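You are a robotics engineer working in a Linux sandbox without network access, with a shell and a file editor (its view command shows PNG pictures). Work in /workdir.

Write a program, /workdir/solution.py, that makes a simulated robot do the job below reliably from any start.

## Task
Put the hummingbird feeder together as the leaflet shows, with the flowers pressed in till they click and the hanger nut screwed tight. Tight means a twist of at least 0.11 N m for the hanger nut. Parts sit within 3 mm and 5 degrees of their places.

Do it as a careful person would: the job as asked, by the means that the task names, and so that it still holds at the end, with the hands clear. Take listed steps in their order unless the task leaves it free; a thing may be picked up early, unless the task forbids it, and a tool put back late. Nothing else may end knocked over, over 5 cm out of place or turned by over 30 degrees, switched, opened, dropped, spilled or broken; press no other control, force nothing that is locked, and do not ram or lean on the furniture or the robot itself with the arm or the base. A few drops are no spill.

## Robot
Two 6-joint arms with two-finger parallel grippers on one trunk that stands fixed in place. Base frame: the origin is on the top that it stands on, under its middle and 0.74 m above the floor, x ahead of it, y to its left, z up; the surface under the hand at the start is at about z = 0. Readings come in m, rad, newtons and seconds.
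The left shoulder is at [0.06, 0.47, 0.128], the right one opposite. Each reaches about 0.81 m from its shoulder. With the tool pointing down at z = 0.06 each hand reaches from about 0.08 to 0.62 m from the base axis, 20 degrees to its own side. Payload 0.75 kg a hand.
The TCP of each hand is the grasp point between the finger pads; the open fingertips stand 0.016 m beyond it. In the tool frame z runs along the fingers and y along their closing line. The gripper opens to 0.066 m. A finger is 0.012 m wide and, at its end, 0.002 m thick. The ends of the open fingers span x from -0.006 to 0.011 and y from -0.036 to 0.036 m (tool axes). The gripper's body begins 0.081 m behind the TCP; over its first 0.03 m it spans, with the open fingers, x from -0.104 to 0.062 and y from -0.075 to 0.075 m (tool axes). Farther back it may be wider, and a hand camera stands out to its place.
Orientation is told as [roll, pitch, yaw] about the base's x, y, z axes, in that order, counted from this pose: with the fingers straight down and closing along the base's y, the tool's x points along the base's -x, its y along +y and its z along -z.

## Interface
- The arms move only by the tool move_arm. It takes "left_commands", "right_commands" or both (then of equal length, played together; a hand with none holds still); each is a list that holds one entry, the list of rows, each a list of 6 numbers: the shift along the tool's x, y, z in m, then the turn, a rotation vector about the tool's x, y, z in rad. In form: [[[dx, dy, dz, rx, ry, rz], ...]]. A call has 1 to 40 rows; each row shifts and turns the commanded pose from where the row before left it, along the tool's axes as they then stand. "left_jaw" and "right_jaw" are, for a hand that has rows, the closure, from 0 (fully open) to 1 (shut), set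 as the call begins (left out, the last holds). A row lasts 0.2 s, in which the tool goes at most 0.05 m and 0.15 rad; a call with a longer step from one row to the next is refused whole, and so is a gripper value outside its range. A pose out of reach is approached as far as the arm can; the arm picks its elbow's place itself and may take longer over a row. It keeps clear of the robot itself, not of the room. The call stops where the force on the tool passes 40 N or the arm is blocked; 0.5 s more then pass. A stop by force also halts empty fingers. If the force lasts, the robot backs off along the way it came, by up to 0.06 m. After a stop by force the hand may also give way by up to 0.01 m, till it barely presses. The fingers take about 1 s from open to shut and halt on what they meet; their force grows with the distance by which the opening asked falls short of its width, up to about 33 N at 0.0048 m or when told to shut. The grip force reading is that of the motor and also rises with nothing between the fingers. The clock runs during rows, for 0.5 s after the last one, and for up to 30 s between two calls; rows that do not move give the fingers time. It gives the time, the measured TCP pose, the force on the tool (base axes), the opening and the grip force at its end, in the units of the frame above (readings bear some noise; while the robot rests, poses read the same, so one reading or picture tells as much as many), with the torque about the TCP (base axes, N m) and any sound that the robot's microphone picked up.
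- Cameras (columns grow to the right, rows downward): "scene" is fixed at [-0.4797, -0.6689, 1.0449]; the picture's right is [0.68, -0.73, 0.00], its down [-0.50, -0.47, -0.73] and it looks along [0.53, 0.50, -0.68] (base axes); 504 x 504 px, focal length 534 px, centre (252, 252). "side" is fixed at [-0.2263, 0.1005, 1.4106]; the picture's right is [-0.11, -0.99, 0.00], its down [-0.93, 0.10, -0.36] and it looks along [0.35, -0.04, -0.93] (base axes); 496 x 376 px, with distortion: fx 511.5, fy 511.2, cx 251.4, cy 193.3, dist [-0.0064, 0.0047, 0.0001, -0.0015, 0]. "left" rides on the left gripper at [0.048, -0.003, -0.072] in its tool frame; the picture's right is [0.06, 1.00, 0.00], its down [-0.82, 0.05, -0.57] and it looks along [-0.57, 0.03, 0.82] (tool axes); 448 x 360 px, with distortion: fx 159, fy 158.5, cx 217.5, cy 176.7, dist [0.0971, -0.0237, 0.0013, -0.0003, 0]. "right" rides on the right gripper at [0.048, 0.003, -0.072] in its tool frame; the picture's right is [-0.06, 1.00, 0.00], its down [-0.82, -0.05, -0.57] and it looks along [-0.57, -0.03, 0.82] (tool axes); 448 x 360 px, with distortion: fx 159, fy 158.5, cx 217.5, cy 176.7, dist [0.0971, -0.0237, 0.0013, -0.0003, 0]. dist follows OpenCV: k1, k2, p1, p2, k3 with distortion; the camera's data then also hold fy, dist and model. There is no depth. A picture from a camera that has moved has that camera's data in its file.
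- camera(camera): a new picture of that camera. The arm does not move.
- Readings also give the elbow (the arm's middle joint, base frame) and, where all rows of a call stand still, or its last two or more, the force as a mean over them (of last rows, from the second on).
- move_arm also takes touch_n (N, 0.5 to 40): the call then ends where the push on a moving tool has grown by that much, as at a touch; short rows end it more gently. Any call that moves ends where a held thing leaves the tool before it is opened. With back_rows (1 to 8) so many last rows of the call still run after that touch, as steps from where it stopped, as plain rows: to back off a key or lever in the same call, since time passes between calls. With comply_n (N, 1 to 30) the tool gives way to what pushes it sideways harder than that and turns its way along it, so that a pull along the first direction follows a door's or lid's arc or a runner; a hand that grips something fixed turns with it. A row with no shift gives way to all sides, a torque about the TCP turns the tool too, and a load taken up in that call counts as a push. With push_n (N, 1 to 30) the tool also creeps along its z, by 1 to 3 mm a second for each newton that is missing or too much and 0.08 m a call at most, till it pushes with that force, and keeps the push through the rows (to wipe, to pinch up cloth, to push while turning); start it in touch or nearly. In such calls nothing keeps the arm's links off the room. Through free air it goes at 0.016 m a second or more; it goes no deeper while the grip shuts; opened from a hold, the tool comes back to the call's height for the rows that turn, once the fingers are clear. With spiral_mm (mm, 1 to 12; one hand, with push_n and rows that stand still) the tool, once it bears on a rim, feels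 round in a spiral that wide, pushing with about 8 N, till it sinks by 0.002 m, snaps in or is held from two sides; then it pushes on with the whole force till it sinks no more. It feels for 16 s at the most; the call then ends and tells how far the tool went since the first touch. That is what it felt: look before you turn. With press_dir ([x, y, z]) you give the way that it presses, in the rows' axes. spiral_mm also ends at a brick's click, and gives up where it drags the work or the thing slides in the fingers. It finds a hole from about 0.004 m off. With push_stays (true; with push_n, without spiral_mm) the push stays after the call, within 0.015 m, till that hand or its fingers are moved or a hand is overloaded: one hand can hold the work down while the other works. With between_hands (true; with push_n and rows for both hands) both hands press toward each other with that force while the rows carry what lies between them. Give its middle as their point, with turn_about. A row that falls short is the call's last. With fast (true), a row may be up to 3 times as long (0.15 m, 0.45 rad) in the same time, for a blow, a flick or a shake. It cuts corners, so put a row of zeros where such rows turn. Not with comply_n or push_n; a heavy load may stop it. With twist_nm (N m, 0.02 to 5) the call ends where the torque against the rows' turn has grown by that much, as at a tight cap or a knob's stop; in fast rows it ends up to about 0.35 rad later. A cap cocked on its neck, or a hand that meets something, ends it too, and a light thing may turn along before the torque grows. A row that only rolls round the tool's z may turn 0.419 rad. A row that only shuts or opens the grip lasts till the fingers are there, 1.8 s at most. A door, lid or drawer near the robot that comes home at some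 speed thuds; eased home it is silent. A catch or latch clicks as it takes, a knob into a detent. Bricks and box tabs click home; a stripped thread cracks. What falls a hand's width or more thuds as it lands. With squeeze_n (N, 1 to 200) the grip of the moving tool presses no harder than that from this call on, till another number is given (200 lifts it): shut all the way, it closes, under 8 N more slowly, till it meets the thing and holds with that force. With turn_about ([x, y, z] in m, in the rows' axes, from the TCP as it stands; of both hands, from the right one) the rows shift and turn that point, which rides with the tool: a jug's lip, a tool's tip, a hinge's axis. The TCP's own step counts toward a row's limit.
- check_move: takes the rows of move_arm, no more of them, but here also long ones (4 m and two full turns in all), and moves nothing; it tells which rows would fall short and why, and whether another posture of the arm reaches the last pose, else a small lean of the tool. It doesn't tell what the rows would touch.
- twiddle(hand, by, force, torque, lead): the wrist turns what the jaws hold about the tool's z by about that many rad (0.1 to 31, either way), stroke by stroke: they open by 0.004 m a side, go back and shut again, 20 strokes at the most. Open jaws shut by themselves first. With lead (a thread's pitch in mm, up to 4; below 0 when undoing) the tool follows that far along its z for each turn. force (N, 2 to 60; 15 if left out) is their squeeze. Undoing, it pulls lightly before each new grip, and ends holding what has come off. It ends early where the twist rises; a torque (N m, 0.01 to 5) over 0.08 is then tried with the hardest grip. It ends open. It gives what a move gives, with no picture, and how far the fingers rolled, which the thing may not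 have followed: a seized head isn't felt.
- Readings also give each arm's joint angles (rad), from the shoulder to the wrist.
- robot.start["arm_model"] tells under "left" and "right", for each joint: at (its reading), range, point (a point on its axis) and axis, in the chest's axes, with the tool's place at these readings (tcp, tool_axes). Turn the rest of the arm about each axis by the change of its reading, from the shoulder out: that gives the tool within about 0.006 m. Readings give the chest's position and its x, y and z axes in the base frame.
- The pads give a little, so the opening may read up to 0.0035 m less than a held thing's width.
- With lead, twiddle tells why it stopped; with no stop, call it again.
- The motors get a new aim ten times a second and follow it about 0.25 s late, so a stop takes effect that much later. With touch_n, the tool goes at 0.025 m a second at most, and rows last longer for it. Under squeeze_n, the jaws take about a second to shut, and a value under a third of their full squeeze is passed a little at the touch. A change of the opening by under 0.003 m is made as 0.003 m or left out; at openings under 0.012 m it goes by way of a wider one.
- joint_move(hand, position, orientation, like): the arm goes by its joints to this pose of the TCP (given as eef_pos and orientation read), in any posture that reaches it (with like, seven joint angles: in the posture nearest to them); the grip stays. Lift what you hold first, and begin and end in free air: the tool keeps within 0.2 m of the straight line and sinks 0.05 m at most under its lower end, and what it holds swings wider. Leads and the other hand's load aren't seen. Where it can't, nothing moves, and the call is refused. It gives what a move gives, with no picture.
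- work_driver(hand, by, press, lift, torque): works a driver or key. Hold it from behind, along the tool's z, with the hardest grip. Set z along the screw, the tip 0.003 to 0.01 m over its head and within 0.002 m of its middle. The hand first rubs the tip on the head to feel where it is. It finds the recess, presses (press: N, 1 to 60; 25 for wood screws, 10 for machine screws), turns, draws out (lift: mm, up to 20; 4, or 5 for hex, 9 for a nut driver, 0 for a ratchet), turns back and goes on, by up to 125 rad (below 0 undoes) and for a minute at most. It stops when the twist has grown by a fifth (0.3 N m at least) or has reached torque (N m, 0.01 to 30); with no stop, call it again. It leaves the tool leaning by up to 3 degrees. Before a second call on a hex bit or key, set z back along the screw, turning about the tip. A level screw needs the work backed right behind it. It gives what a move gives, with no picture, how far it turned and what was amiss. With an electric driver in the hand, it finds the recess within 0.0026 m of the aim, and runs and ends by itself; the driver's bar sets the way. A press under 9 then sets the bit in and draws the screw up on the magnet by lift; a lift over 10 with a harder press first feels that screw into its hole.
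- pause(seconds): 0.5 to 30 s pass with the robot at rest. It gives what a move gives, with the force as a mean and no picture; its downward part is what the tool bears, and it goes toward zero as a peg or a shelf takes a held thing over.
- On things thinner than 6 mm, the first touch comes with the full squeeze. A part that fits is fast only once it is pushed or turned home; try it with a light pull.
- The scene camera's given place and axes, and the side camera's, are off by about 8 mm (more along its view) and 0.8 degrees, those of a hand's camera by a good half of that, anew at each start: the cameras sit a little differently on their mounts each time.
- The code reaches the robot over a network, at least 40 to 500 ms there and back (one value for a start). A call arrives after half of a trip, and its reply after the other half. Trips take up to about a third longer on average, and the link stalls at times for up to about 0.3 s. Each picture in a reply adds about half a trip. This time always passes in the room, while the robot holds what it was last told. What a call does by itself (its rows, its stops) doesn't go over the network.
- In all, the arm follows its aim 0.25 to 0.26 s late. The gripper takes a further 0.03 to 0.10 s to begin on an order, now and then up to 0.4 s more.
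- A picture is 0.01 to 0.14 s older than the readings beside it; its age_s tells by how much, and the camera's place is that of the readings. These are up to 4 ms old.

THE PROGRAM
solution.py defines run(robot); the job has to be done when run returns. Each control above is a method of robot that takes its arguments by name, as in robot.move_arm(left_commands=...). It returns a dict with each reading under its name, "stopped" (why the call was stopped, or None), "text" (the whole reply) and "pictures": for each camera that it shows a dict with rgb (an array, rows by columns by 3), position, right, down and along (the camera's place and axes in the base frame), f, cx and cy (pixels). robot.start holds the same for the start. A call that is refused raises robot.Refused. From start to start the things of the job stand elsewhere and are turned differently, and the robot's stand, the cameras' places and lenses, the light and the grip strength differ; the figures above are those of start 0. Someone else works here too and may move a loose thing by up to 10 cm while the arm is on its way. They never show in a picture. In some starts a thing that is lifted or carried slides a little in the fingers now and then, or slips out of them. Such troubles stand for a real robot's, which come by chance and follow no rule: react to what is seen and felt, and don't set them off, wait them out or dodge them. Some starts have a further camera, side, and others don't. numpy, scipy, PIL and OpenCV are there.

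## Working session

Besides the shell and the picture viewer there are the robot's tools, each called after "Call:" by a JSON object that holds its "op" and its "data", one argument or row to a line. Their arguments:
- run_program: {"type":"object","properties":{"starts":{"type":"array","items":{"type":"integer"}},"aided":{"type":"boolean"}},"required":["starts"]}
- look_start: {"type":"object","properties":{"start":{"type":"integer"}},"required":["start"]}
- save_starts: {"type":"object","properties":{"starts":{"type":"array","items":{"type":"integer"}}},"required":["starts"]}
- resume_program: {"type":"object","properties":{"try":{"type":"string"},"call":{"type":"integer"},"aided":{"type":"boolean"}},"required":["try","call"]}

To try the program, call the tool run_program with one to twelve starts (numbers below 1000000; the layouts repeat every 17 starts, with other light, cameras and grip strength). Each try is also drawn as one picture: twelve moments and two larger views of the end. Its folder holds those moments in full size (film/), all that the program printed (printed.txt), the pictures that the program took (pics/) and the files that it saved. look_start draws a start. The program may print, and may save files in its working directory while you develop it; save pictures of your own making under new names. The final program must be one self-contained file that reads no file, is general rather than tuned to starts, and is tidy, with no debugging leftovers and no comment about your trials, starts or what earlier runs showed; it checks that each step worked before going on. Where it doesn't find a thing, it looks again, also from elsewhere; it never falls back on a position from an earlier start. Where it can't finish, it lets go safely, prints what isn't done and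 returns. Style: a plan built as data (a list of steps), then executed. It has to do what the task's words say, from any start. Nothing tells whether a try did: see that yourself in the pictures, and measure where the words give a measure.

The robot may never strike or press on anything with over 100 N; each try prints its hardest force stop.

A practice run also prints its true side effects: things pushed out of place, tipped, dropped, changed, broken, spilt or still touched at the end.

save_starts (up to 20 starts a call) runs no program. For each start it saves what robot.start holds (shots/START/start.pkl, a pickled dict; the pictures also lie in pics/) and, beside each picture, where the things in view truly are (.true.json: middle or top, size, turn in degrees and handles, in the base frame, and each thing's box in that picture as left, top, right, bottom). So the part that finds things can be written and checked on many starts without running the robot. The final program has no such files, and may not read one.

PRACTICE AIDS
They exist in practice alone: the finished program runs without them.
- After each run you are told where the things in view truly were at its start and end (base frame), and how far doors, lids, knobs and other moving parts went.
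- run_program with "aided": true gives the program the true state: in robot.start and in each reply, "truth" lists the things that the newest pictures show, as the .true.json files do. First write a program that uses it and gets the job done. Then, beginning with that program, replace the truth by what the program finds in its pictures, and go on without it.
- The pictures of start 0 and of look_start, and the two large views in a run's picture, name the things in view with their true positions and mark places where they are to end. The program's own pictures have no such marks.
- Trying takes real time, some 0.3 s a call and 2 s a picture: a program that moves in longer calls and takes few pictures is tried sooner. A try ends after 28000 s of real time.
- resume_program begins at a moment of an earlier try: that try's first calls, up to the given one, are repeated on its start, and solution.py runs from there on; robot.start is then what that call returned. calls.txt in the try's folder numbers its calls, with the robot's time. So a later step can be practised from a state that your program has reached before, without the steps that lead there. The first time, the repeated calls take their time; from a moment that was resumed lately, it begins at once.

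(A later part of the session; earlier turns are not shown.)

View /tmp/a.png

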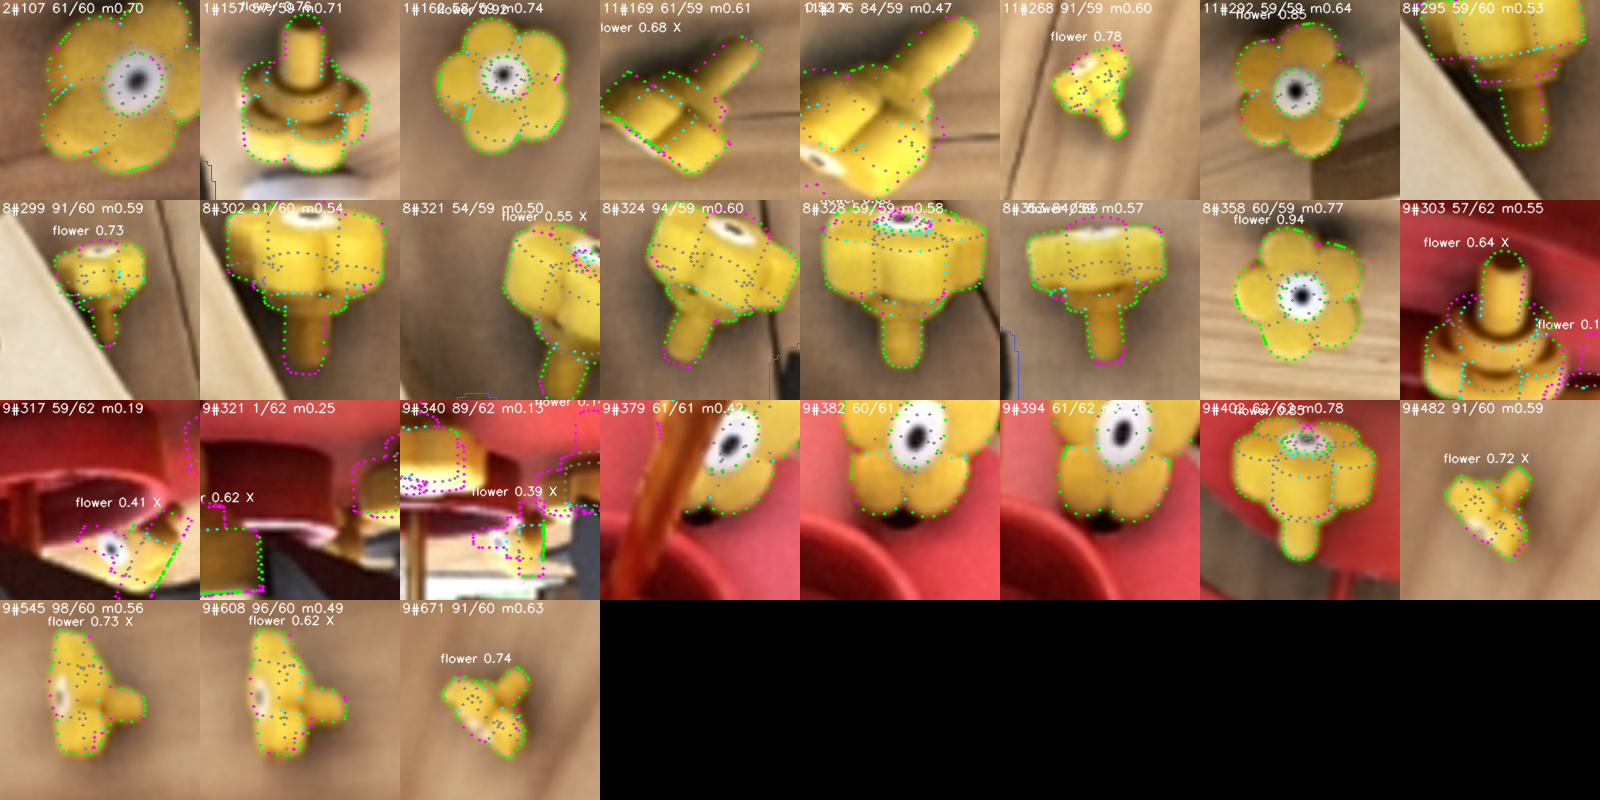

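```bash
cd /workdir/dev; wc -l src/*; ls; ls /workdir /workdir/runs 2>/dev/null | head -80
```

```text
    16 src/00_head.py
   123 src/10_geometry.py
    61 src/20_kinematics.py
     8 src/29_shapes_head.py
   131 src/30_shapes_core.py
    32 src/31_shapes.py
   148 src/40_picture.py
   150 src/45_match.py
   367 src/50_world.py
   151 src/60_space.py
   193 src/70_arm.py
    60 src/75_survey.py
   257 src/80_grasps.py
   397 src/85_job.py
    59 src/90_plan.py
  2153 total
at.py
ba.py
ba0.pkl
batch.py
bfit.pkl
bfit.py
bfit2.pkl
bfit2.py
build.py
cam0.pkl
common.py
cp.bin
cp.py
cp2.bin
d.py
exp
explib.py
g1.png
g2.png
g3.png
grav.py
kfit.py
kin.py
lib.py
meas0.py
mksnaps.py
o1.txt
o2.txt
rec.py
replay.py
rp.py
sfm.py
sfm0.pkl
sn.py
snaps
src
st.py
sub.py
t1.py
t10.py
t11.py
t12.py
t13.py
t14.py
t15.py
t16.py
t17.py
t2.py
t20.py
t21.py
t22.py
t23.py
t24.py
t25.py
t26.py
t27.py
t28.py
t29.py
t3.py
t4.py
t5.py
t6.py
t7.py
t8.py
t9.py
views.pkl
viz.py
vv.py
/workdir:
dev
pics
runs
shots
solution.py
start0

/workdir/runs:
002_start0
003_start0
004_start0
006_start0
006_start1
006_start11
006_start6
007_start0
007_start6
008_start0
009_start0
010_start0
011_start0
012_start0
013_start0
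014_start0
015_start0
016_start0
017_start0
018_start0
019_start0
020_start0
021_start0
022_start0
023_start0
024_start0
025_start0
026_start0
026_start2
026_start3
026_start4
027_start1
027_start10
027_start11
027_start12
027_start13
027_start14
027_start15
027_start5
027_start6
027_start7
027_start8
027_start9
```

```bash
cd /workdir/dev; cat src/85_job.py
```

```text
# ---------------------------------------------------------------- handling the parts

PECKS = [0.6 * MM * np.sqrt(k) * heading(2.4 * k) for k in range(16)]
WRIST_TURN = 2.8
TIGHTENING = 0.16  # N m over the twist of the running nut


def tight(rises):
    return (rises[-4:] > TIGHTENING).sum() >= 2


class Job:
    """The two arms at work on the feeder."""

    def __init__(self, robot):
        self.robot, self.world = robot, World(robot.start)
        self.arms = {hand: Arm(robot, self.world, hand) for hand in HANDS}

    def other(self, arm):
        return next(a for a in self.arms.values() if a is not arm)

    def park(self, arm):
        if np.abs(arm.q - PARKED * mirror(arm.hand)).max() > 0.1:
            arm.travel(PARKED * mirror(arm.hand))

    # Looking

    def look_round(self):
        """Finds the parts, the leaflet and the rack, and learns the arms' errors on the way."""
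        world, shots, views = self.world, [], []
        for arm in self.arms.values():
            world.observe(arm.rig, self.robot.start['pictures'][arm.hand])
            arm.line(shifted(arm.tool, np.array([-0.03, 0, max(0.28 - pos(arm.tool)[2], 0.01)])), 0.03)
        for arm in self.arms.values():
            self.park(arm)
        for arm in self.arms.values():
            for q in survey_joints(arm.rig):
                arm.steer(between(arm.q, q, 0.06))
                shots.append((arm.rig, arm.snap()))
                world.observe(*shots[-1])
            arm.steer(between(arm.q, PARKED * mirror(arm.hand), 0.06))
        for rig, data in shots:
            picture = world.observe(rig, data)
            views.append((rig.camera(), picture))
        for arm in self.arms.values():
            arm.take(arm.reply)
        find_fixtures(world, views)

    def views(self, point, far, count):
        """Looks at a point from several sides, one after another."""
        world, taken = self.world, []
        options = [(arm, q) for arm in self.arms.values() for q in view_joints(Space(world, arm.rig, parked=True), point, far)]
        for _ in range(min(count, len(options))):
            def cost(option):
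                arm, q = option
                way = unit(pos(arm.rig.chain(q)[2] @ arm.rig.eye()) - point)
                alike = max((way @ seen for seen in taken), default=0)
                return np.linalg.norm((q - arm.q) * JOINT_LEVERS) + 4 * max(alike - 0.5, 0)

            arm, q = min(options, key=cost)
            self.look_from(arm, q)
            taken.append(unit(pos(arm.rig.camera()) - point))
            yield arm

    def look_from(self, arm, q):
        self.park(self.other(arm))
        arm.travel(q)
        arm.look()

    def find(self, thing):
        """Looks from one place after another till a part is found: round where it was last, then all over the table."""
        if thing.sure:
            return
        near = thing.place() if thing.known else np.zeros(3)
        if thing.known and any(thing.sure for _ in self.views(near, 0.24, 3)):
            return
        for arm in sorted(self.arms.values(), key=lambda arm: np.linalg.norm(arm.rig.shoulder - near)):
            for q in survey_joints(arm.rig):
                if Space(self.world, arm.rig, parked=True).clearance(q, arm.balls()) > 0.015:
                    self.look_from(arm, q)
                    if thing.sure:
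                        return
        raise Setback(f"the {thing.kind} isn't to be seen")

    # Taking and letting go

    def approach(self, thing, seat):
        """Brings a hand before a part and looks at it; gives the arm, its grasp and the seat that it can serve."""
        target, seen_by = seat, None
        for _ in range(7):
            if not thing.sure:
                self.find(thing)
                target, seen_by = seat, None
            _, hand, T = best_pick(self.world, thing, seat)
            if hand:
                target = seat
            elif target is not seat:
                _, hand, T = best_pick(self.world, thing, target)
            if not hand and thing.holder is None and thing.kind != 'basin':
                target = best_stopover(self.world, thing, seat)
                _, hand, T = best_pick(self.world, thing, target)
            if not hand:
                break
            arm = self.arms[hand]
            off = arm.miss(backed(T))
            if arm is seen_by and np.linalg.norm(off[:3]) < 0.02 and np.linalg.norm(off[3:]) < 0.25:
                return arm, T, target
            self.park(self.other(arm))
            arm.travel(arm.rig.joints_for(backed(T)), jaw=1 - opening_for(thing.kind) / FULL_OPENING)
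            picture = arm.look()
            if thing.kind != 'basin':
                self.world.recheck(arm.rig, picture, thing)
                thing.misses = int(thing.match is None)
            seen_by = arm
        raise Setback(f"the {thing.kind} can't be got at")

    def grip(self, thing, seat):
        """Closes a hand on a part; gives the arm and the seat to go to."""
        arm, T, target = self.approach(thing, seat)
        arm.open(opening_for(thing.kind))
        arm.line(backed(T, 0.015))
        arm.settle(backed(T, 0.015), 2 * MM, PAD)
        arm.line(T, 0.006)
        arm.settle(T, 1.2 * MM, PAD, tries=4)
        arm.shut()
        if not arm.filled(thing.kind):
            self.let_go(arm, thing)
            arm.look()
            raise Setback(f"the {thing.kind} wasn't gripped")
        local = inv(arm.tool) @ thing.world()
        local = shifted(local, -apply(local, UP * FITS[thing.kind].grip) * [0, 1, 0])
        jolt = spread([1.5 * MM, 1.5 * MM, 0.8 * MM], [0.02, 0.02, 0.15], rot(arm.tool).T)
        self.world.put(thing, arm.rig, arm.tool @ local, pivoted(jolt, pos(local) - PAD))
        return arm, target

    def check_hold(self, arm, thing):
        """Sees how a part sits in the fingers."""
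        arm.look()
        if not arm.filled(thing.kind):
            raise Setback(f'the {thing.kind} slipped out of the fingers')

    def lift(self, arm, thing):
        """Raises a part off the table, or off the rod."""
        height = max(LIFT, (ROD_TOP + 0.015 - thing.floor()) * on_rod(self.world, thing))
        arm.line(shifted(arm.tool, UP * height), 0.01)
        self.check_hold(arm, thing)

    def let_go(self, arm, thing):
        arm.open(opening_for(thing.kind, 0.012))
        arm.line(backed(arm.tool), 0.012)

    def put_down(self, arm, thing, frame):
        """Lowers a part on to the table and leaves it there."""
        T = frame @ inv(thing.local)
        arm.line(shifted(T, UP * 0.008), 0.008)
        arm.settle(shifted(T, UP * 0.008), MM, PAD, tries=3)
        arm.line(shifted(T, -UP * 0.003), 0.003, free=False)
        self.world.put(thing, None, thing.shape.resting(thing.place(), rot(frame)), table_spread(thing.shape, rot(frame), 0.003, 0.1))
        self.let_go(arm, thing)
        picture = arm.look()
        if thing.kind != 'basin':
            self.world.recheck(arm.rig, picture, thing)

    # Carrying

    def seated_tool(self, arm, thing, seat):
        """Which of a seat's frames is best for the part as it is held."""
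        merit = seat.rate(Space(self.world, arm.rig, [thing]), thing.kind, seat.frames @ inv(thing.local))
        if thing.kind == 'cover' and seat.final:
            merit[np.arange(len(merit)) % (len(SPINS) // 5) > 0] -= 1.5
        if not np.isfinite(merit).any():
            raise Setback(f"the {thing.kind} can't be put in its place as it is held")
        return merit.argmax()

    def sight(self, arm, thing, above, target):
        """Looks at a part past the one in the hand, from as near a pose of the tool as will do."""
        rig = arm.rig
        hidden = 1 - np.uint8(arm.picture.blocked)
        blank(hidden, rig.lens, apply(inv(rig.eye()) @ thing.local, thing.shape.hull))
        shifts = np.array([far * heading(spin) + UP * up for far in (0.03, 0.06, 0.1, 0.15, 0.2, 0.25)
                           for spin in SPINS[::2] for up in (-0.08, -0.04, 0.01, 0.06)])
        tools = shifted(above, shifts)
        uv = rig.lens.project(apply(inv(tools @ rig.eye()) @ target.world(), target.shape.hull[target.shape.hull[:, 2] < 0.03][::3]))
        share = (rig.lens.inside(uv, 12) * sample(hidden, uv)).mean(1)
        q = rig.joints_for(tools)
        merit = np.minimum(share, 0.8) - 2 * np.linalg.norm(shifts, axis=1)
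        merit[~in_range(q, 0.05) | (Space(self.world, rig).clearance(q, arm.balls()) < 0.02)] = -np.inf
        if np.isfinite(merit).any():
            arm.travel(q[merit.argmax()])
        self.check_hold(arm, thing)

    def carry(self, arm, thing, seat):
        """Brings a part over its seat, after a look at the feeder; gives the part's pose in the seat."""
        world = self.world
        for look in range(2):
            seat = seat_of(world, thing.kind) if seat.final else seat
            k = self.seated_tool(arm, thing, seat)
            above = shifted(seat.frames[k], UP * seat.rise) @ inv(thing.local)
            if look or not seat.final:
                break
            self.sight(arm, thing, above, world['basin'])
        arm.travel(arm.rig.joints_for(above))
        self.check_hold(arm, thing)
        return (seat_of(world, thing.kind) if seat.final else seat).frames[k]

    def move_feeder(self, shift):
        """Lifts the feeder a little by its rod, and shifts or turns it."""
        basin = self.world['basin']
        arm, _ = self.grip(basin, shift)
        start = basin.world()
        motions = shift.motions(pos(start), easing(max(np.linalg.norm(shift.by) / 0.008, abs(shift.spin) / 0.07)))
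        lifted = shifted(arm.tool, UP * shift.rise)
        arm.line(lifted, 0.004)
        arm.steer(arm.rig.joints_for(motions @ lifted))
        self.check_hold(arm, basin)
        self.put_down(arm, basin, basin.shape.resting(basin.place(), rot(squared(basin))))

    def bring(self, thing):
        """Brings a part over its seat on the feeder, if need be by way of the table; gives the arm and the seat's frame."""
        for _ in range(7):
            self.find(thing)
            self.find(self.world['basin'])
            shift = best_shift(self.world, thing, EASY if thing.kind == 'flower' else 0)
            if shift:
                self.move_feeder(shift)
                continue
            arm, seat = self.grip(thing, seat_of(self.world, thing.kind))
            self.lift(arm, thing)
            frame = self.carry(arm, thing, seat)
            if seat.final:
                return arm, frame
            self.put_down(arm, thing, frame)
        raise Setback(f"the {thing.kind} doesn't get to the feeder")

    # Fitting

    def enter(self, arm, thing, frame, rim):
        """Feels a part past a rim at some height over its seat: it pecks lightly here and there till it goes down freely."""
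        point, T = apply(thing.local, UP * FITS[thing.kind].mouth), frame @ inv(thing.local)
        for peck in PECKS:
            level = shifted(T, peck + axis_of(frame) * rim)
            arm.line(shifted(level, UP * 0.0025), 0.006)
            arm.settle(shifted(level, UP * 0.0025), 0.7 * MM, point, tries=3)
            for aim, needed in ((0.008, 0.003), (0.013, min(0.0075, rim - 0.003))):
                arm.line(shifted(level, -UP * aim), 0.003, free=False)
                depth = arm.miss(level, point)[2]
                if not arm.filled(thing.kind):
                    raise Setback(f'the {thing.kind} slipped out of the fingers')
                if depth < needed:
                    rim -= 0.7 * np.clip(depth, -0.003, 0.004)
                    break
            else:
                return
        raise Setback(f"the {thing.kind} doesn't go in")

    def descend(self, arm, thing, frame):
        """Takes a part down into its seat, a little at a time so that it can't press hard on the way."""
        point, T = apply(thing.local, UP * FITS[thing.kind].mouth), frame @ inv(thing.local)

        def height():
            return -arm.miss(T, point)[2]

        for rim in [rim for rim in rims(thing.kind) if rim < height() + 0.004] + [0.0]:
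            for stop in np.arange(rim + 0.006, height() - 0.008, 0.02)[::-1]:
                arm.line(shifted(T, axis_of(frame) * stop), 0.008)
                if height() > stop + 0.007:
                    self.enter(arm, thing, frame, height())
            if rim:
                self.enter(arm, thing, frame, rim)
        if height() > 0.002:
            arm.line(shifted(T, -UP * 0.004), 0.003, free=False)

    def leave(self, arm, thing, holder, frame):
        """Leaves a part in its seat, and looks at it there."""
        T = pose(np.r_[pos(frame)[:2], pos(thing.world())[2]], rot(squared(thing)))
        self.world.put(thing, holder, T, spread([0.8 * MM, 0.8 * MM, 2.5 * MM], [0.02, 0.02, 0.05]))
        self.let_go(arm, thing)
        arm.look()

    def stack(self, kind):
        """Slides a part down the rod."""
        thing = self.world[kind]
        arm, frame = self.bring(thing)
        self.descend(arm, thing, frame)
        self.leave(arm, thing, self.world['basin'], frame)

    def push_home(self, arm, point):
        """Presses ever harder till there is a click."""
        q, at = arm.q.copy(), apply(arm.tool, point)
        for force in (7, 12, 17, 22, 28):
            if 'snap' in arm.sounds or not arm.press(force, point, q) or np.linalg.norm((apply(arm.tool, point) - at)[:2]) > 0.004:
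                break
        arm.press(0, point)
        return 'snap' in arm.sounds

    def poke(self, flower):
        """Presses a flower that sits loose in its hole with the shut fingertips."""
        arm, T, _ = self.approach(flower, Seat(spun(flower.world()), 0.027))
        tip = min(FINGER_ENDS, key=lambda end: apply(T, end)[2])
        T = pose(apply(flower.world(), UP * flower.shape.height) - rot(T) @ tip, rot(T))
        arm.shut()
        arm.sounds = ''
        arm.line(shifted(T, UP * 0.006))
        arm.settle(shifted(T, UP * 0.006), MM, tip, tries=3)
        arm.line(shifted(T, -UP * 0.004), 0.003, free=False)
        flower.done = self.push_home(arm, tip)
        arm.line(backed(shifted(T, UP * 0.008)))
        arm.look()

    def plant(self):
        """Presses one more flower into the cover."""
        world, cover = self.world, self.world['cover']
        flower = min((t for t in world.all_of('flower') if not t.done),
                     key=lambda t: 0.3 * t.tries + (np.linalg.norm(t.place() - cover.place()) + (not t.sure) * 0.2 if t.known else 0.9))
        flower.tries += 1
        if flower.sure and seated(flower):
            return self.poke(flower)
        if flower.holder is cover:
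            world.release(flower)
        arm, frame = self.bring(flower)
        arm.sounds = ''
        self.descend(arm, flower, frame)
        flower.done = self.push_home(arm, pos(flower.local))
        self.leave(arm, flower, cover, frame)

    def make_room(self):
        """Moves the feeder to where a hand can turn the nut from straight above."""
        self.find(self.world['basin'])
        shift = best_shift(self.world, self.world['nut'], EASY)
        if shift:
            self.move_feeder(shift)

    def stroke(self, arm, nut, twists):
        """Takes the nut afresh and turns it as far as the wrist goes, in small steps near its seat; true once it is tight."""
        pad = PAD * [0, 1, 1]
        arm.open(opening_for('nut', 0.013))
        arm.roll(-WRIST_TURN - arm.aim[5])
        arm.look()
        R = swing(axis_of(arm.tool), -UP) @ rot(arm.tool)
        arm.settle(pose(apply(nut.world(), UP * FITS['nut'].grip) - R @ pad, R), MM, pad, tries=4)
        arm.shut()
        if not arm.filled('nut'):
            raise Setback("the nut wasn't gripped")
        arm.press(5, pad)
        rises = np.zeros(1)
        while arm.aim[5] < WRIST_TURN - 0.05 and not tight(rises):
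            step = min(0.08 if rises[-1] > 0.07 else 1.4 if pos(nut.local)[2] > NUT_HOME + 0.0025 else 0.28, WRIST_TURN - arm.aim[5])
            twists.append(arm.roll(step))
            rises = np.array(twists) - np.percentile(twists, 35)
            nut.local = shifted(nut.local, -UP * min(step * PITCH / (2 * np.pi), max(pos(nut.local)[2] - NUT_HOME, 0)))
        arm.press(0, pad)
        return tight(rises)

    def screw(self):
        """Sets the nut on the rod and turns it down till it is tight."""
        world, nut = self.world, self.world['nut']
        if nut.holder is None:
            arm, frame = self.bring(nut)
            self.descend(arm, nut, frame)
            arm.press(0, PAD)
            world.put(nut, world['basin'], frame, spread([0.3 * MM, 0.3 * MM, 0.5 * MM], 0.005))
        else:
            arm, T, _ = self.approach(nut, seat_of(world, 'nut'))
            arm.line(T, 0.008)
        twists = []
        nut.done = any(self.stroke(arm, nut, twists) for _ in range(12))
        self.let_go(arm, nut)
        arm.look()

    # Setbacks and checks

    def recover(self):
        """Frees the hands after a setback: a part still held is set down, one that has slipped is taken for lost."""
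        for arm in self.arms.values():
            thing = arm.load
            if thing and not arm.filled(thing.kind):
                self.world.lose(thing, landings(self.world, thing))
            elif thing and thing.kind == 'basin':
                self.put_down(arm, thing, thing.shape.resting(thing.place(), rot(squared(thing))))
            elif thing:
                self.lift(arm, thing)
                self.put_down(arm, thing, self.carry(arm, thing, spare_seat(self.world, thing)))
            if Space(self.world, arm.rig).clearance(arm.q, arm.balls()) < 0.01 or thing and thing.misses:
                arm.open(min(max(arm.rig.opening + 0.012, opening_for(thing.kind, 0.012) if thing else 0), FULL_OPENING))
                arm.line(backed(arm.tool))

    def inspect(self):
        """Looks at the finished feeder from two sides, and takes the hands away."""
        list(self.views(self.world['basin'].place(), 0.26, 2))
        self.clear_hands()

    def clear_hands(self):
        for arm in self.arms.values():
            self.park(arm)

    def planted(self):
        return sum(flower.done for flower in self.world.all_of('flower'))
```

```bash
cd /workdir/dev; cat src/00_head.py src/10_geometry.py src/20_kinematics.py src/29_shapes_head.py src/30_shapes_core.py src/31_shapes.py
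```

```text
"""Assembles a hummingbird feeder with two arms and their hand cameras.

Models of the parts are fitted to the hand cameras' pictures. One Kalman filter holds the parts' poses together with
the arms' errors, so every look also calibrates the arms. Grasps and paths are searched for against that model.
"""

from dataclasses import dataclass
from itertools import product
from typing import Callable

import cv2
import numpy as np
from scipy.sparse.csgraph import dijkstra
from scipy.spatial.distance import cdist
from scipy.spatial.transform import Rotation

# ---------------------------------------------------------------- geometry

MM, DEG = 1e-3, np.pi / 180
UP = np.array([0.0, 0.0, 1.0])
COMPASS = np.array([[1.0, 0, 0], [0, 1, 0], [-1, 0, 0], [0, -1, 0]])


def unit(v):
    return v / np.maximum(np.linalg.norm(v, axis=-1, keepdims=True), 1e-12)


def wrap(angle, period=2 * np.pi):
    return (angle + period / 2) % period - period / 2


def heading(angle):
    return np.stack([np.cos(angle), np.sin(angle), np.zeros_like(angle)], -1)


def azimuth(v):
    return np.arctan2(v[..., 1], v[..., 0])


def turn(axis, angle):
    """Rotation(s) about the coordinate axis 0, 1 or 2."""
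    angle = np.asarray(angle, float)
    i, j = (axis + 1) % 3, (axis + 2) % 3
    R = np.zeros(angle.shape + (3, 3))
    R[..., axis, axis] = 1
    R[..., i, i] = R[..., j, j] = np.cos(angle)
    R[..., j, i] = np.sin(angle)
    R[..., i, j] = -R[..., j, i]
    return R


def exp_rot(vector):
    return Rotation.from_rotvec(vector).as_matrix()


def log_rot(R):
    return Rotation.from_matrix(R).as_rotvec()


def swing(a, b):
    """The shortest rotation that takes direction a to direction b."""
    axis = np.cross(a, b)
    if np.linalg.norm(axis) < 1e-9:
        axis = np.cross(a, [0.6, 0.8, 0.0]) * 1e-9
    return exp_rot(unit(axis) * np.arctan2(np.linalg.norm(axis), a @ b))


def angle_between(a, b):
    return np.arccos(np.clip((unit(a) * unit(b)).sum(-1), -1, 1))


def pose(p=(0, 0, 0), R=np.eye(3)):
    p, R = np.asarray(p, float), np.asarray(R, float)
    T = np.zeros(np.broadcast_shapes(p.shape[:-1], R.shape[:-2]) + (4, 4))
    T[..., :3, :3], T[..., :3, 3], T[..., 3, 3] = R, p, 1
    return T


def pos(T):
    return T[..., :3, 3]


def rot(T):
    return T[..., :3, :3]


def axis_of(T):
    return T[..., :3, 2]


def inv(T):
    R = np.swapaxes(rot(T), -1, -2)
    return pose(-(R @ pos(T)[..., None])[..., 0], R)


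def apply(T, points):
    return points @ np.swapaxes(rot(T), -1, -2) + (pos(T)[..., None, :] if np.ndim(points) > 1 else pos(T))


def shifted(T, by):
    return pose(pos(T) + by, rot(T))


def twists(axes, point=None):
    """Columns (velocity at the origin, spin) for shifts along the axes, or turns about them through a point."""
    axes = np.atleast_2d(axes)
    if point is None:
        return np.c_[axes, np.zeros_like(axes)].T
    return np.c_[np.cross(point, axes), axes].T


def nudged(T, by):
    """A pose shifted by the first three numbers and turned about its own origin by the last three."""
    return pose(pos(T) + by[:3], exp_rot(by[3:]) @ rot(T))


def nudges(frame, point):
    """Twists for shifts along a frame's axes and turns about them through a point."""
    return np.c_[twists(rot(frame).T), twists(rot(frame).T, point)]


def spread(shift, spin, axes=np.eye(3)):
    """Covariance of a nudge, from its deviations along and about the given axes."""
    both = np.kron(np.eye(2), axes)
    return both @ np.diag(np.r_[np.broadcast_to(shift, 3), np.broadcast_to(spin, 3)] ** 2) @ both.T


def pivoted(covariance, lever):
    """Covariance of a nudge whose turns are about a point that lies back from the origin by a lever."""
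    A = np.eye(6)
    A[:3, 3:] = np.cross(np.eye(3), lever).T
    return A @ covariance @ A.T


def facing(z):
    """Some axes whose z is the given direction."""
    return swing(UP, unit(z))


# ---------------------------------------------------------------- arm kinematics

HANDS = ('left', 'right')
UPPER_ARM, FOREARM, HAND_LENGTH = np.array([0.05955, 0.0, 0.3]), 0.3, 0.1997
LINK_TO_TOOL = np.array([[0.0, 0, 1], [0, 1, 0], [-1, 0, 0]])
TOOL_DOWN = np.diag([-1.0, 1, -1])
JOINT_LOW = np.array([-2.6, -1.6, 0.42, -2.85, 0.2, -2.88])
JOINT_HIGH = np.array([2.6, 1.15, 2.85, 2.85, 2.1, 2.88])
JOINT_LEVERS = np.array([0.5, 0.5, 0.4, 0.2, 0.22, 0.11])


def linkage(shoulder, q):
    """Points on the six joint axes, the axes, and the tool's pose, for joint angles q."""
    q = np.moveaxis(q, -1, 0)
    waist = turn(2, q[0])
    elbow = shoulder + waist @ turn(1, q[1]) @ UPPER_ARM
    fore = waist @ turn(1, q[1] + q[2] - np.pi / 2)
    wrist = elbow + fore[..., 0] * FOREARM
    rolled = fore @ turn(0, q[3])
    R = rolled @ turn(1, q[4]) @ turn(0, q[5]) @ LINK_TO_TOOL
    base = np.broadcast_to(shoulder, elbow.shape)
    points = np.stack([base, base, elbow, wrist, wrist, wrist], -2)
    axes = np.stack([waist[..., 2], waist[..., 1], waist[..., 1], fore[..., 0], rolled[..., 1], R[..., 2]], -2)
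    return points, axes, pose(wrist + R[..., 2] * HAND_LENGTH, R)


def solve_joints(shoulder, T, like=None):
    """Joint angles for tool poses (elbow up); out of reach gives a stretched elbow."""
    w = pos(T) - axis_of(T) * HAND_LENGTH - shoulder
    upper, lean = np.linalg.norm(UPPER_ARM), np.arctan2(UPPER_ARM[0], UPPER_ARM[2])
    bend = np.arccos(np.clip(((w * w).sum(-1) - upper ** 2 - FOREARM ** 2) / (2 * upper * FOREARM), -1, 1))
    q0, q2 = azimuth(w), bend + lean
    q1 = (np.arctan2(np.hypot(w[..., 0], w[..., 1]), w[..., 2]) - lean
          - np.arctan2(FOREARM * np.sin(bend), upper + FOREARM * np.cos(bend)))
    M = np.swapaxes(turn(2, q0) @ turn(1, q1 + q2 - np.pi / 2), -1, -2) @ rot(T) @ LINK_TO_TOOL.T
    q = np.stack([q0, q1, q2, np.arctan2(M[..., 1, 0], -M[..., 2, 0]), np.arccos(np.clip(M[..., 0, 0], -1, 1)),
                  np.arctan2(M[..., 0, 1], M[..., 0, 2])], -1)
    if like is None:
        return q
    one, other = (wrap(v - like) for v in (q, q * [1, 1, 1, 1, -1, 1] + [0, 0, 0, np.pi, 0, np.pi]))
    return like + np.where((np.abs(one).sum(-1) <= np.abs(other).sum(-1))[..., None], one, other)


def tool_axes(yaw, pitch):
    """Fingers down and closing level; the camera looks towards yaw, and a positive pitch brings it on top."""
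    return turn(2, yaw) @ turn(1, pitch) @ TOOL_DOWN


def read_tool(reply, hand):
    return pose(reply[hand + '_eef_pos'], Rotation.from_euler('xyz', reply[hand + '_orientation']).as_matrix() @ TOOL_DOWN)


def mirror(hand):
    """Signs between the joint angles used here and those that the robot tells."""
    return np.ones(6) if hand == 'right' else np.array([-1, 1, 1, -1, 1, -1])


def read_joints(reply, hand):
    return np.delete(reply[hand + '_joint angles'], 2) * mirror(hand)


# ---------------------------------------------------------------- the parts

FIFTH = 2 * np.pi / 5
RED, YELLOW, GREEN, BLUE, WHITE, CLEAR, BRASS, MIRROR = range(8)
OUTLINE, HOLE, STEP, CREASE = range(4)
GRID, GRID_REACH = 0.5 * MM, 0.08


class Shape:
    """A part as a union of solids of revolution about its z, with round marks and straight bars; sizes are in mm."""

    def __init__(self, colour, solids, marks=(), bars=(), loose=(), rests=(), five=False):
        self.colour, self.five = colour, five
        faces, corners = [], []
        for centre, profile, hue in solids:
            profile = np.array(profile, float) * MM
            first = len(faces)
            for k, a in enumerate(profile):
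                faces.append((*np.multiply(centre, MM), *a, *profile[(k + 1) % len(profile)], hue))
                corners.append((first + (k - 1) % len(profile), first + k))
        faces, self.corners = np.array(faces), np.array(corners)
        self.centre, self.a, self.b, self.hue = faces[:, :2], faces[:, 2:4], faces[:, 4:6], faces[:, 6].astype(int)
        self.length = np.linalg.norm(self.b - self.a, axis=1)
        self.run = unit(self.b - self.a)
        self.normal = self.run[:, ::-1] * [1, -1]
        self.marks, self.bars = marks, np.array(bars, float).reshape(-1, 7) * MM
        self.loose = np.array(loose, float).reshape(-1, 2) * MM
        self.rests = [turn(1, tilt * DEG) @ turn(2, FIFTH / 2 * (tilt > 0)) for tilt in rests]
        swept = [np.array(profile, float) * MM + np.outer([r > 0 for r, _ in profile], [np.linalg.norm(centre) * MM, 0])
                 for centre, profile, _ in solids] + [self.loose] * (len(loose) > 0)
        self.radius, self.height = np.concatenate(swept).max(0)
        self.middle = UP * min(self.height / 2, 0.045)
        around = heading(np.arange(20) * np.pi / 10)
        rims = [np.r_[c, z] + r * around for c, (r, z) in zip(self.centre, self.a)]
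        self.hull = np.concatenate(rims + [UP * z + r * around for r, z in self.loose])
        self.size = np.linalg.norm(self.hull - self.middle, axis=1).max()
        inside = np.zeros((int((self.height + 2 * GRID_REACH) / GRID), int((self.radius + GRID_REACH) / GRID)), np.uint8)
        for profile in swept:
            cv2.fillPoly(inside, [np.int32(np.round((profile + [0, GRID_REACH]) / GRID))], 1)
        self.field = GRID * np.subtract(*(cv2.distanceTransform(m, cv2.DIST_L2, 0) for m in (1 - inside, inside)))

    def distance(self, X):
        """Signed distance of points from the part, as if it were spun about its axis."""
        row = np.clip((X[..., 2] + GRID_REACH) / GRID + 0.5, 0, len(self.field) - 1).astype(int)
        column = np.minimum(np.hypot(X[..., 0], X[..., 1]) / GRID + 0.5, self.field.shape[1] - 1).astype(int)
        return self.field[row, column]

    def resting(self, place, R, floor=0.0):
        """The pose in which the part, turned by R, lies on a level floor with its middle over a place."""
        return pose(np.r_[place[:2] - (R @ self.middle)[:2], floor - (self.hull @ R[2]).min()], R)

    def cast(self, eye, rays):
        """Distance along each unit ray from the eye to the surface (inf for a miss)."""
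        o = eye[:2] - self.centre
        nr, nz = self.normal.T
        h, dz = (self.normal * self.a).sum(1) - nz * eye[2], rays[:, 2:]
        A = nr ** 2 * (1 - dz ** 2) - (nz * dz) ** 2
        B = nr ** 2 * (rays[:, :2] @ o.T) + h * nz * dz
        D = B * B - A * (nr ** 2 * (o ** 2).sum(1) - h * h)
        root = np.sqrt(np.maximum(D, 0))
        A = np.where(np.abs(A) < 1e-12, 1e-12, A)
        best = np.full(len(rays), np.inf)
        for t in ((-B - root) / A, (-B + root) / A):
            r = np.hypot(o[:, 0] + t * rays[:, :1], o[:, 1] + t * rays[:, 1:2]) - self.a[:, 0]
            z = eye[2] + t * dz - self.a[:, 1]
            along = r * self.run[:, 0] + z * self.run[:, 1]
            hit = (t > 0) & (along >= 0) & (along <= self.length) & (np.abs(r * nr + z * nz) < 2e-5)
            best = np.minimum(best, np.where(hit, t, np.inf).min(1))
        return best

    def edges(self, eye, focal):
        """Edge points in view from the eye: place, outward direction, kind, hue and whether they show the spin."""
        pixel = np.linalg.norm(eye - self.middle) / focal
        spacing = max(2 * pixel, self.radius / 22)
        found = []

        def circle(centre, r, z):
            count = int(np.clip(2 * np.pi * r / spacing, 12, 140))
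            out = heading(np.arange(count) * 2 * np.pi / count)
            return np.r_[centre, z] + out * r, out

        def add(P, tangent, hint, kind, hue, centre):
            rows = np.empty((len(P), 12))
            rows[:, :3], rows[:, 3:6], rows[:, 6:9], rows[:, 9], rows[:, 10:] = P, tangent, hint, kind, (hue, np.any(centre))
            found.append(rows)

        for i, j in self.corners:
            (r, z), n, m = self.a[j], self.normal[i], self.normal[j]
            if r == 0 or n[0] * m[1] - n[1] * m[0] <= 0:
                continue
            P, out = circle(self.centre[j], r, z)
            back = unit(eye - P)
            front = [(out * back).sum(1) * v[0] + back[:, 2] * v[1] for v in (n, m)]
            contour = (front[0] > 0) != (front[1] > 0)
            keep = contour | ((np.minimum(*front) > 0.25) & (n @ m < 0.3))
            add(P[keep], out[keep][:, [1, 0, 2]] * [-1, 1, 0], out[keep] * (n + m)[0] + UP * (n + m)[1],
                np.where(contour, STEP, CREASE)[keep], self.hue[j], self.centre[j])
        for j in np.nonzero((self.normal[:, 0] > 0.05) & (self.length > 2 * pixel))[0]:
            o, (nr, nz) = eye[:2] - self.centre[j], self.normal[j]
            cosine = (nr * self.a[j, 0] - nz * (eye[2] - self.a[j, 1])) / (nr * np.linalg.norm(o) + 1e-9)
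            count = int(self.length[j] / spacing) + 1
            rz = self.a[j] + np.outer((np.arange(count) + 0.5) / count, self.b[j] - self.a[j])
            for sign in (-1, 1) if abs(cosine) < 1 else ():
                out = heading(azimuth(o) + sign * np.arccos(cosine))
                add(np.r_[self.centre[j], 0] + rz[:, :1] * out + rz[:, 1:] * UP, self.run[j, 0] * out + self.run[j, 1] * UP,
                    nr * out + nz * UP, STEP, self.hue[j], self.centre[j])
        for centre, r, z, kind, hue in self.marks:
            P, out = circle(np.multiply(centre, MM), r * MM, z * MM)
            if (eye[2] - z * MM) * (z - 0.5) > 0 and r * MM > 1.2 * pixel:
                add(P, out[:, [1, 0, 2]] * [-1, 1, 0], out, kind, hue, centre)
        for bar in self.bars:
            P = np.linspace(bar[:3], bar[3:6], 4)
            side = unit(np.cross(bar[3:6] - bar[:3], P - eye))
            for sign in (-1, 1):
                add(P + sign * side * bar[6], bar[3:6] - bar[:3], sign * side, STEP, self.colour, True)
        found = np.concatenate(found)
        P, (kind, hue, spun) = found[:, :3], found[:, 9:].T.astype(int)
        side = unit(np.cross(found[:, 3:6], P - eye))
        side *= np.where((side * found[:, 6:9]).sum(1) < 0, -1, 1)[:, None]
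        depth = np.linalg.norm(P - eye, axis=1)
        near, far = (self.cast(eye, unit(P + side * (depth * px / focal)[:, None] - eye)) for px in (0.3, 2.0))
        seen = (near > depth - 1.5 * MM) & (far > depth - 3 * MM - 3 * pixel)
        if len(self.loose):
            to_loop = UP * self.loose[:, 1].mean() - eye
            seen &= np.linalg.norm(np.cross(unit(P - eye), to_loop), axis=1) > self.loose[:, 0].max()
        kind = np.where((kind == STEP) & np.isinf(far), OUTLINE, kind)
        return P[seen], side[seen], kind[seen], hue[seen], spun[seen] > 0


def hoop(radius, z, thickness):
    """Profile of a round wire bent to a ring."""
    steps = (np.arange(12) + 0.5) * np.pi / 6
    return np.c_[radius + 1.02 * thickness * np.cos(steps), z + 1.02 * thickness * np.sin(steps)]


def fivefold(radius):
    return [radius * heading(k * FIFTH)[:2] for k in range(5)]


AXIS = (0, 0)
NUT_BODY = [(0, 0), (13.8, 0), (13.9, 15.6), (12, 18.5), (0, 18.5)]
SHAPES = {
    'basin': Shape(RED, [
        (AXIS, [(0, 0), (66, 0), (67.4, 2.5), (67.7, 27.2), (64, 27), (64, 4), (7.7, 4), (7.7, 20), (5.5, 23), (0, 23)], RED),
        (AXIS, hoop(89.8, 17.1, 3.1), RED),
        (AXIS, [(0, 23), (2.8, 23), (2.8, 193.6), (2, 194.8), (0, 194.8)], BRASS)],
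        bars=[(*a, 17.2, *b, 17.2, 2.9) for a, b in zip(fivefold(71), fivefold(84))], rests=[0], five=True),
    'cover': Shape(RED, [
        (AXIS, [(3.85, 7.3), (58, 7.3), (58, 0), (63, 0), (63, 7.3), (68.7, 7.3), (68.5, 12.5), (28.1, 13), (27.8, 26.6),
                (26.2, 27), (26.2, 13), (3.85, 13)], RED)],
        marks=[(c, 4.25, 13, HOLE, RED) for c in fivefold(48)] + [(AXIS, 3.85, 13, HOLE, RED)], rests=[0, 180], five=True),
    'tube': Shape(CLEAR, [(AXIS, [(22, 0), (24.7, 0), (25.1, 85.2), (22, 85.2)], CLEAR)], rests=[0, 90]),
    'stopper': Shape(WHITE, [(AXIS, [(3.65, 0), (21.5, 0), (21.5, 7.5), (27, 7.5), (27.05, 17), (3.65, 17)], WHITE)],
                     marks=[(AXIS, 3.65, 17, HOLE, WHITE)], rests=[0, 180]),
    'shade': Shape(GREEN, [
        (AXIS, [(3.65, 7), (12, 7), (12, 15), (75.1, 0.6), (75.1, 3.1), (45, 13.6), (13.6, 21.5), (13.7, 41.1), (3.65, 41.1)],
         GREEN)],
        marks=[(AXIS, 3.65, 41.1, HOLE, GREEN)], rests=[0]),
    'moat': Shape(BLUE, [
        (AXIS, [(3.65, 0), (21.2, 0), (21.9, 19.3), (19, 19.3), (19, 3), (7.4, 3), (7.7, 22.1), (3.65, 22.1)], BLUE)],
        marks=[(AXIS, 3.65, 22.1, HOLE, BLUE)], rests=[0, 90, 180]),
    'flower': Shape(YELLOW, [(c, [(0, 16.4), (5.65, 16.4), (5.78, 24.6), (0, 24.6)], YELLOW) for c in fivefold(8)] + [
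        (AXIS, [(0, 0), (2.5, 0), (3.5, 1.8), (3.5, 12), (7.2, 12), (7.3, 16.6), (5, 24.5), (0, 24.5)], YELLOW)],
        marks=[(AXIS, 4.7, 25, OUTLINE, WHITE)], rests=[0, 60, 180, 90], five=True),
    'nut': Shape(BRASS, [(AXIS, NUT_BODY, BRASS)], loose=[(0, 18), (7, 20), (10, 27), (7, 35), (0, 37)], rests=[90, 0]),
}
# Off the table the nut mirrors what is round it, so that only its edges tell.
SHINY_NUT = Shape(MIRROR, [(AXIS, NUT_BODY, MIRROR)], marks=[(AXIS, *rim, OUTLINE, MIRROR) for rim in NUT_BODY[2:4]],
                  loose=[(0, 21), (5, 24), (5, 31), (0, 34)])
PLATE = 0.013
COLLAR = Shape(RED, [(AXIS, [(26.2, 0), (28.6, 0), (28.6, 27), (26.2, 27)], RED)])
```

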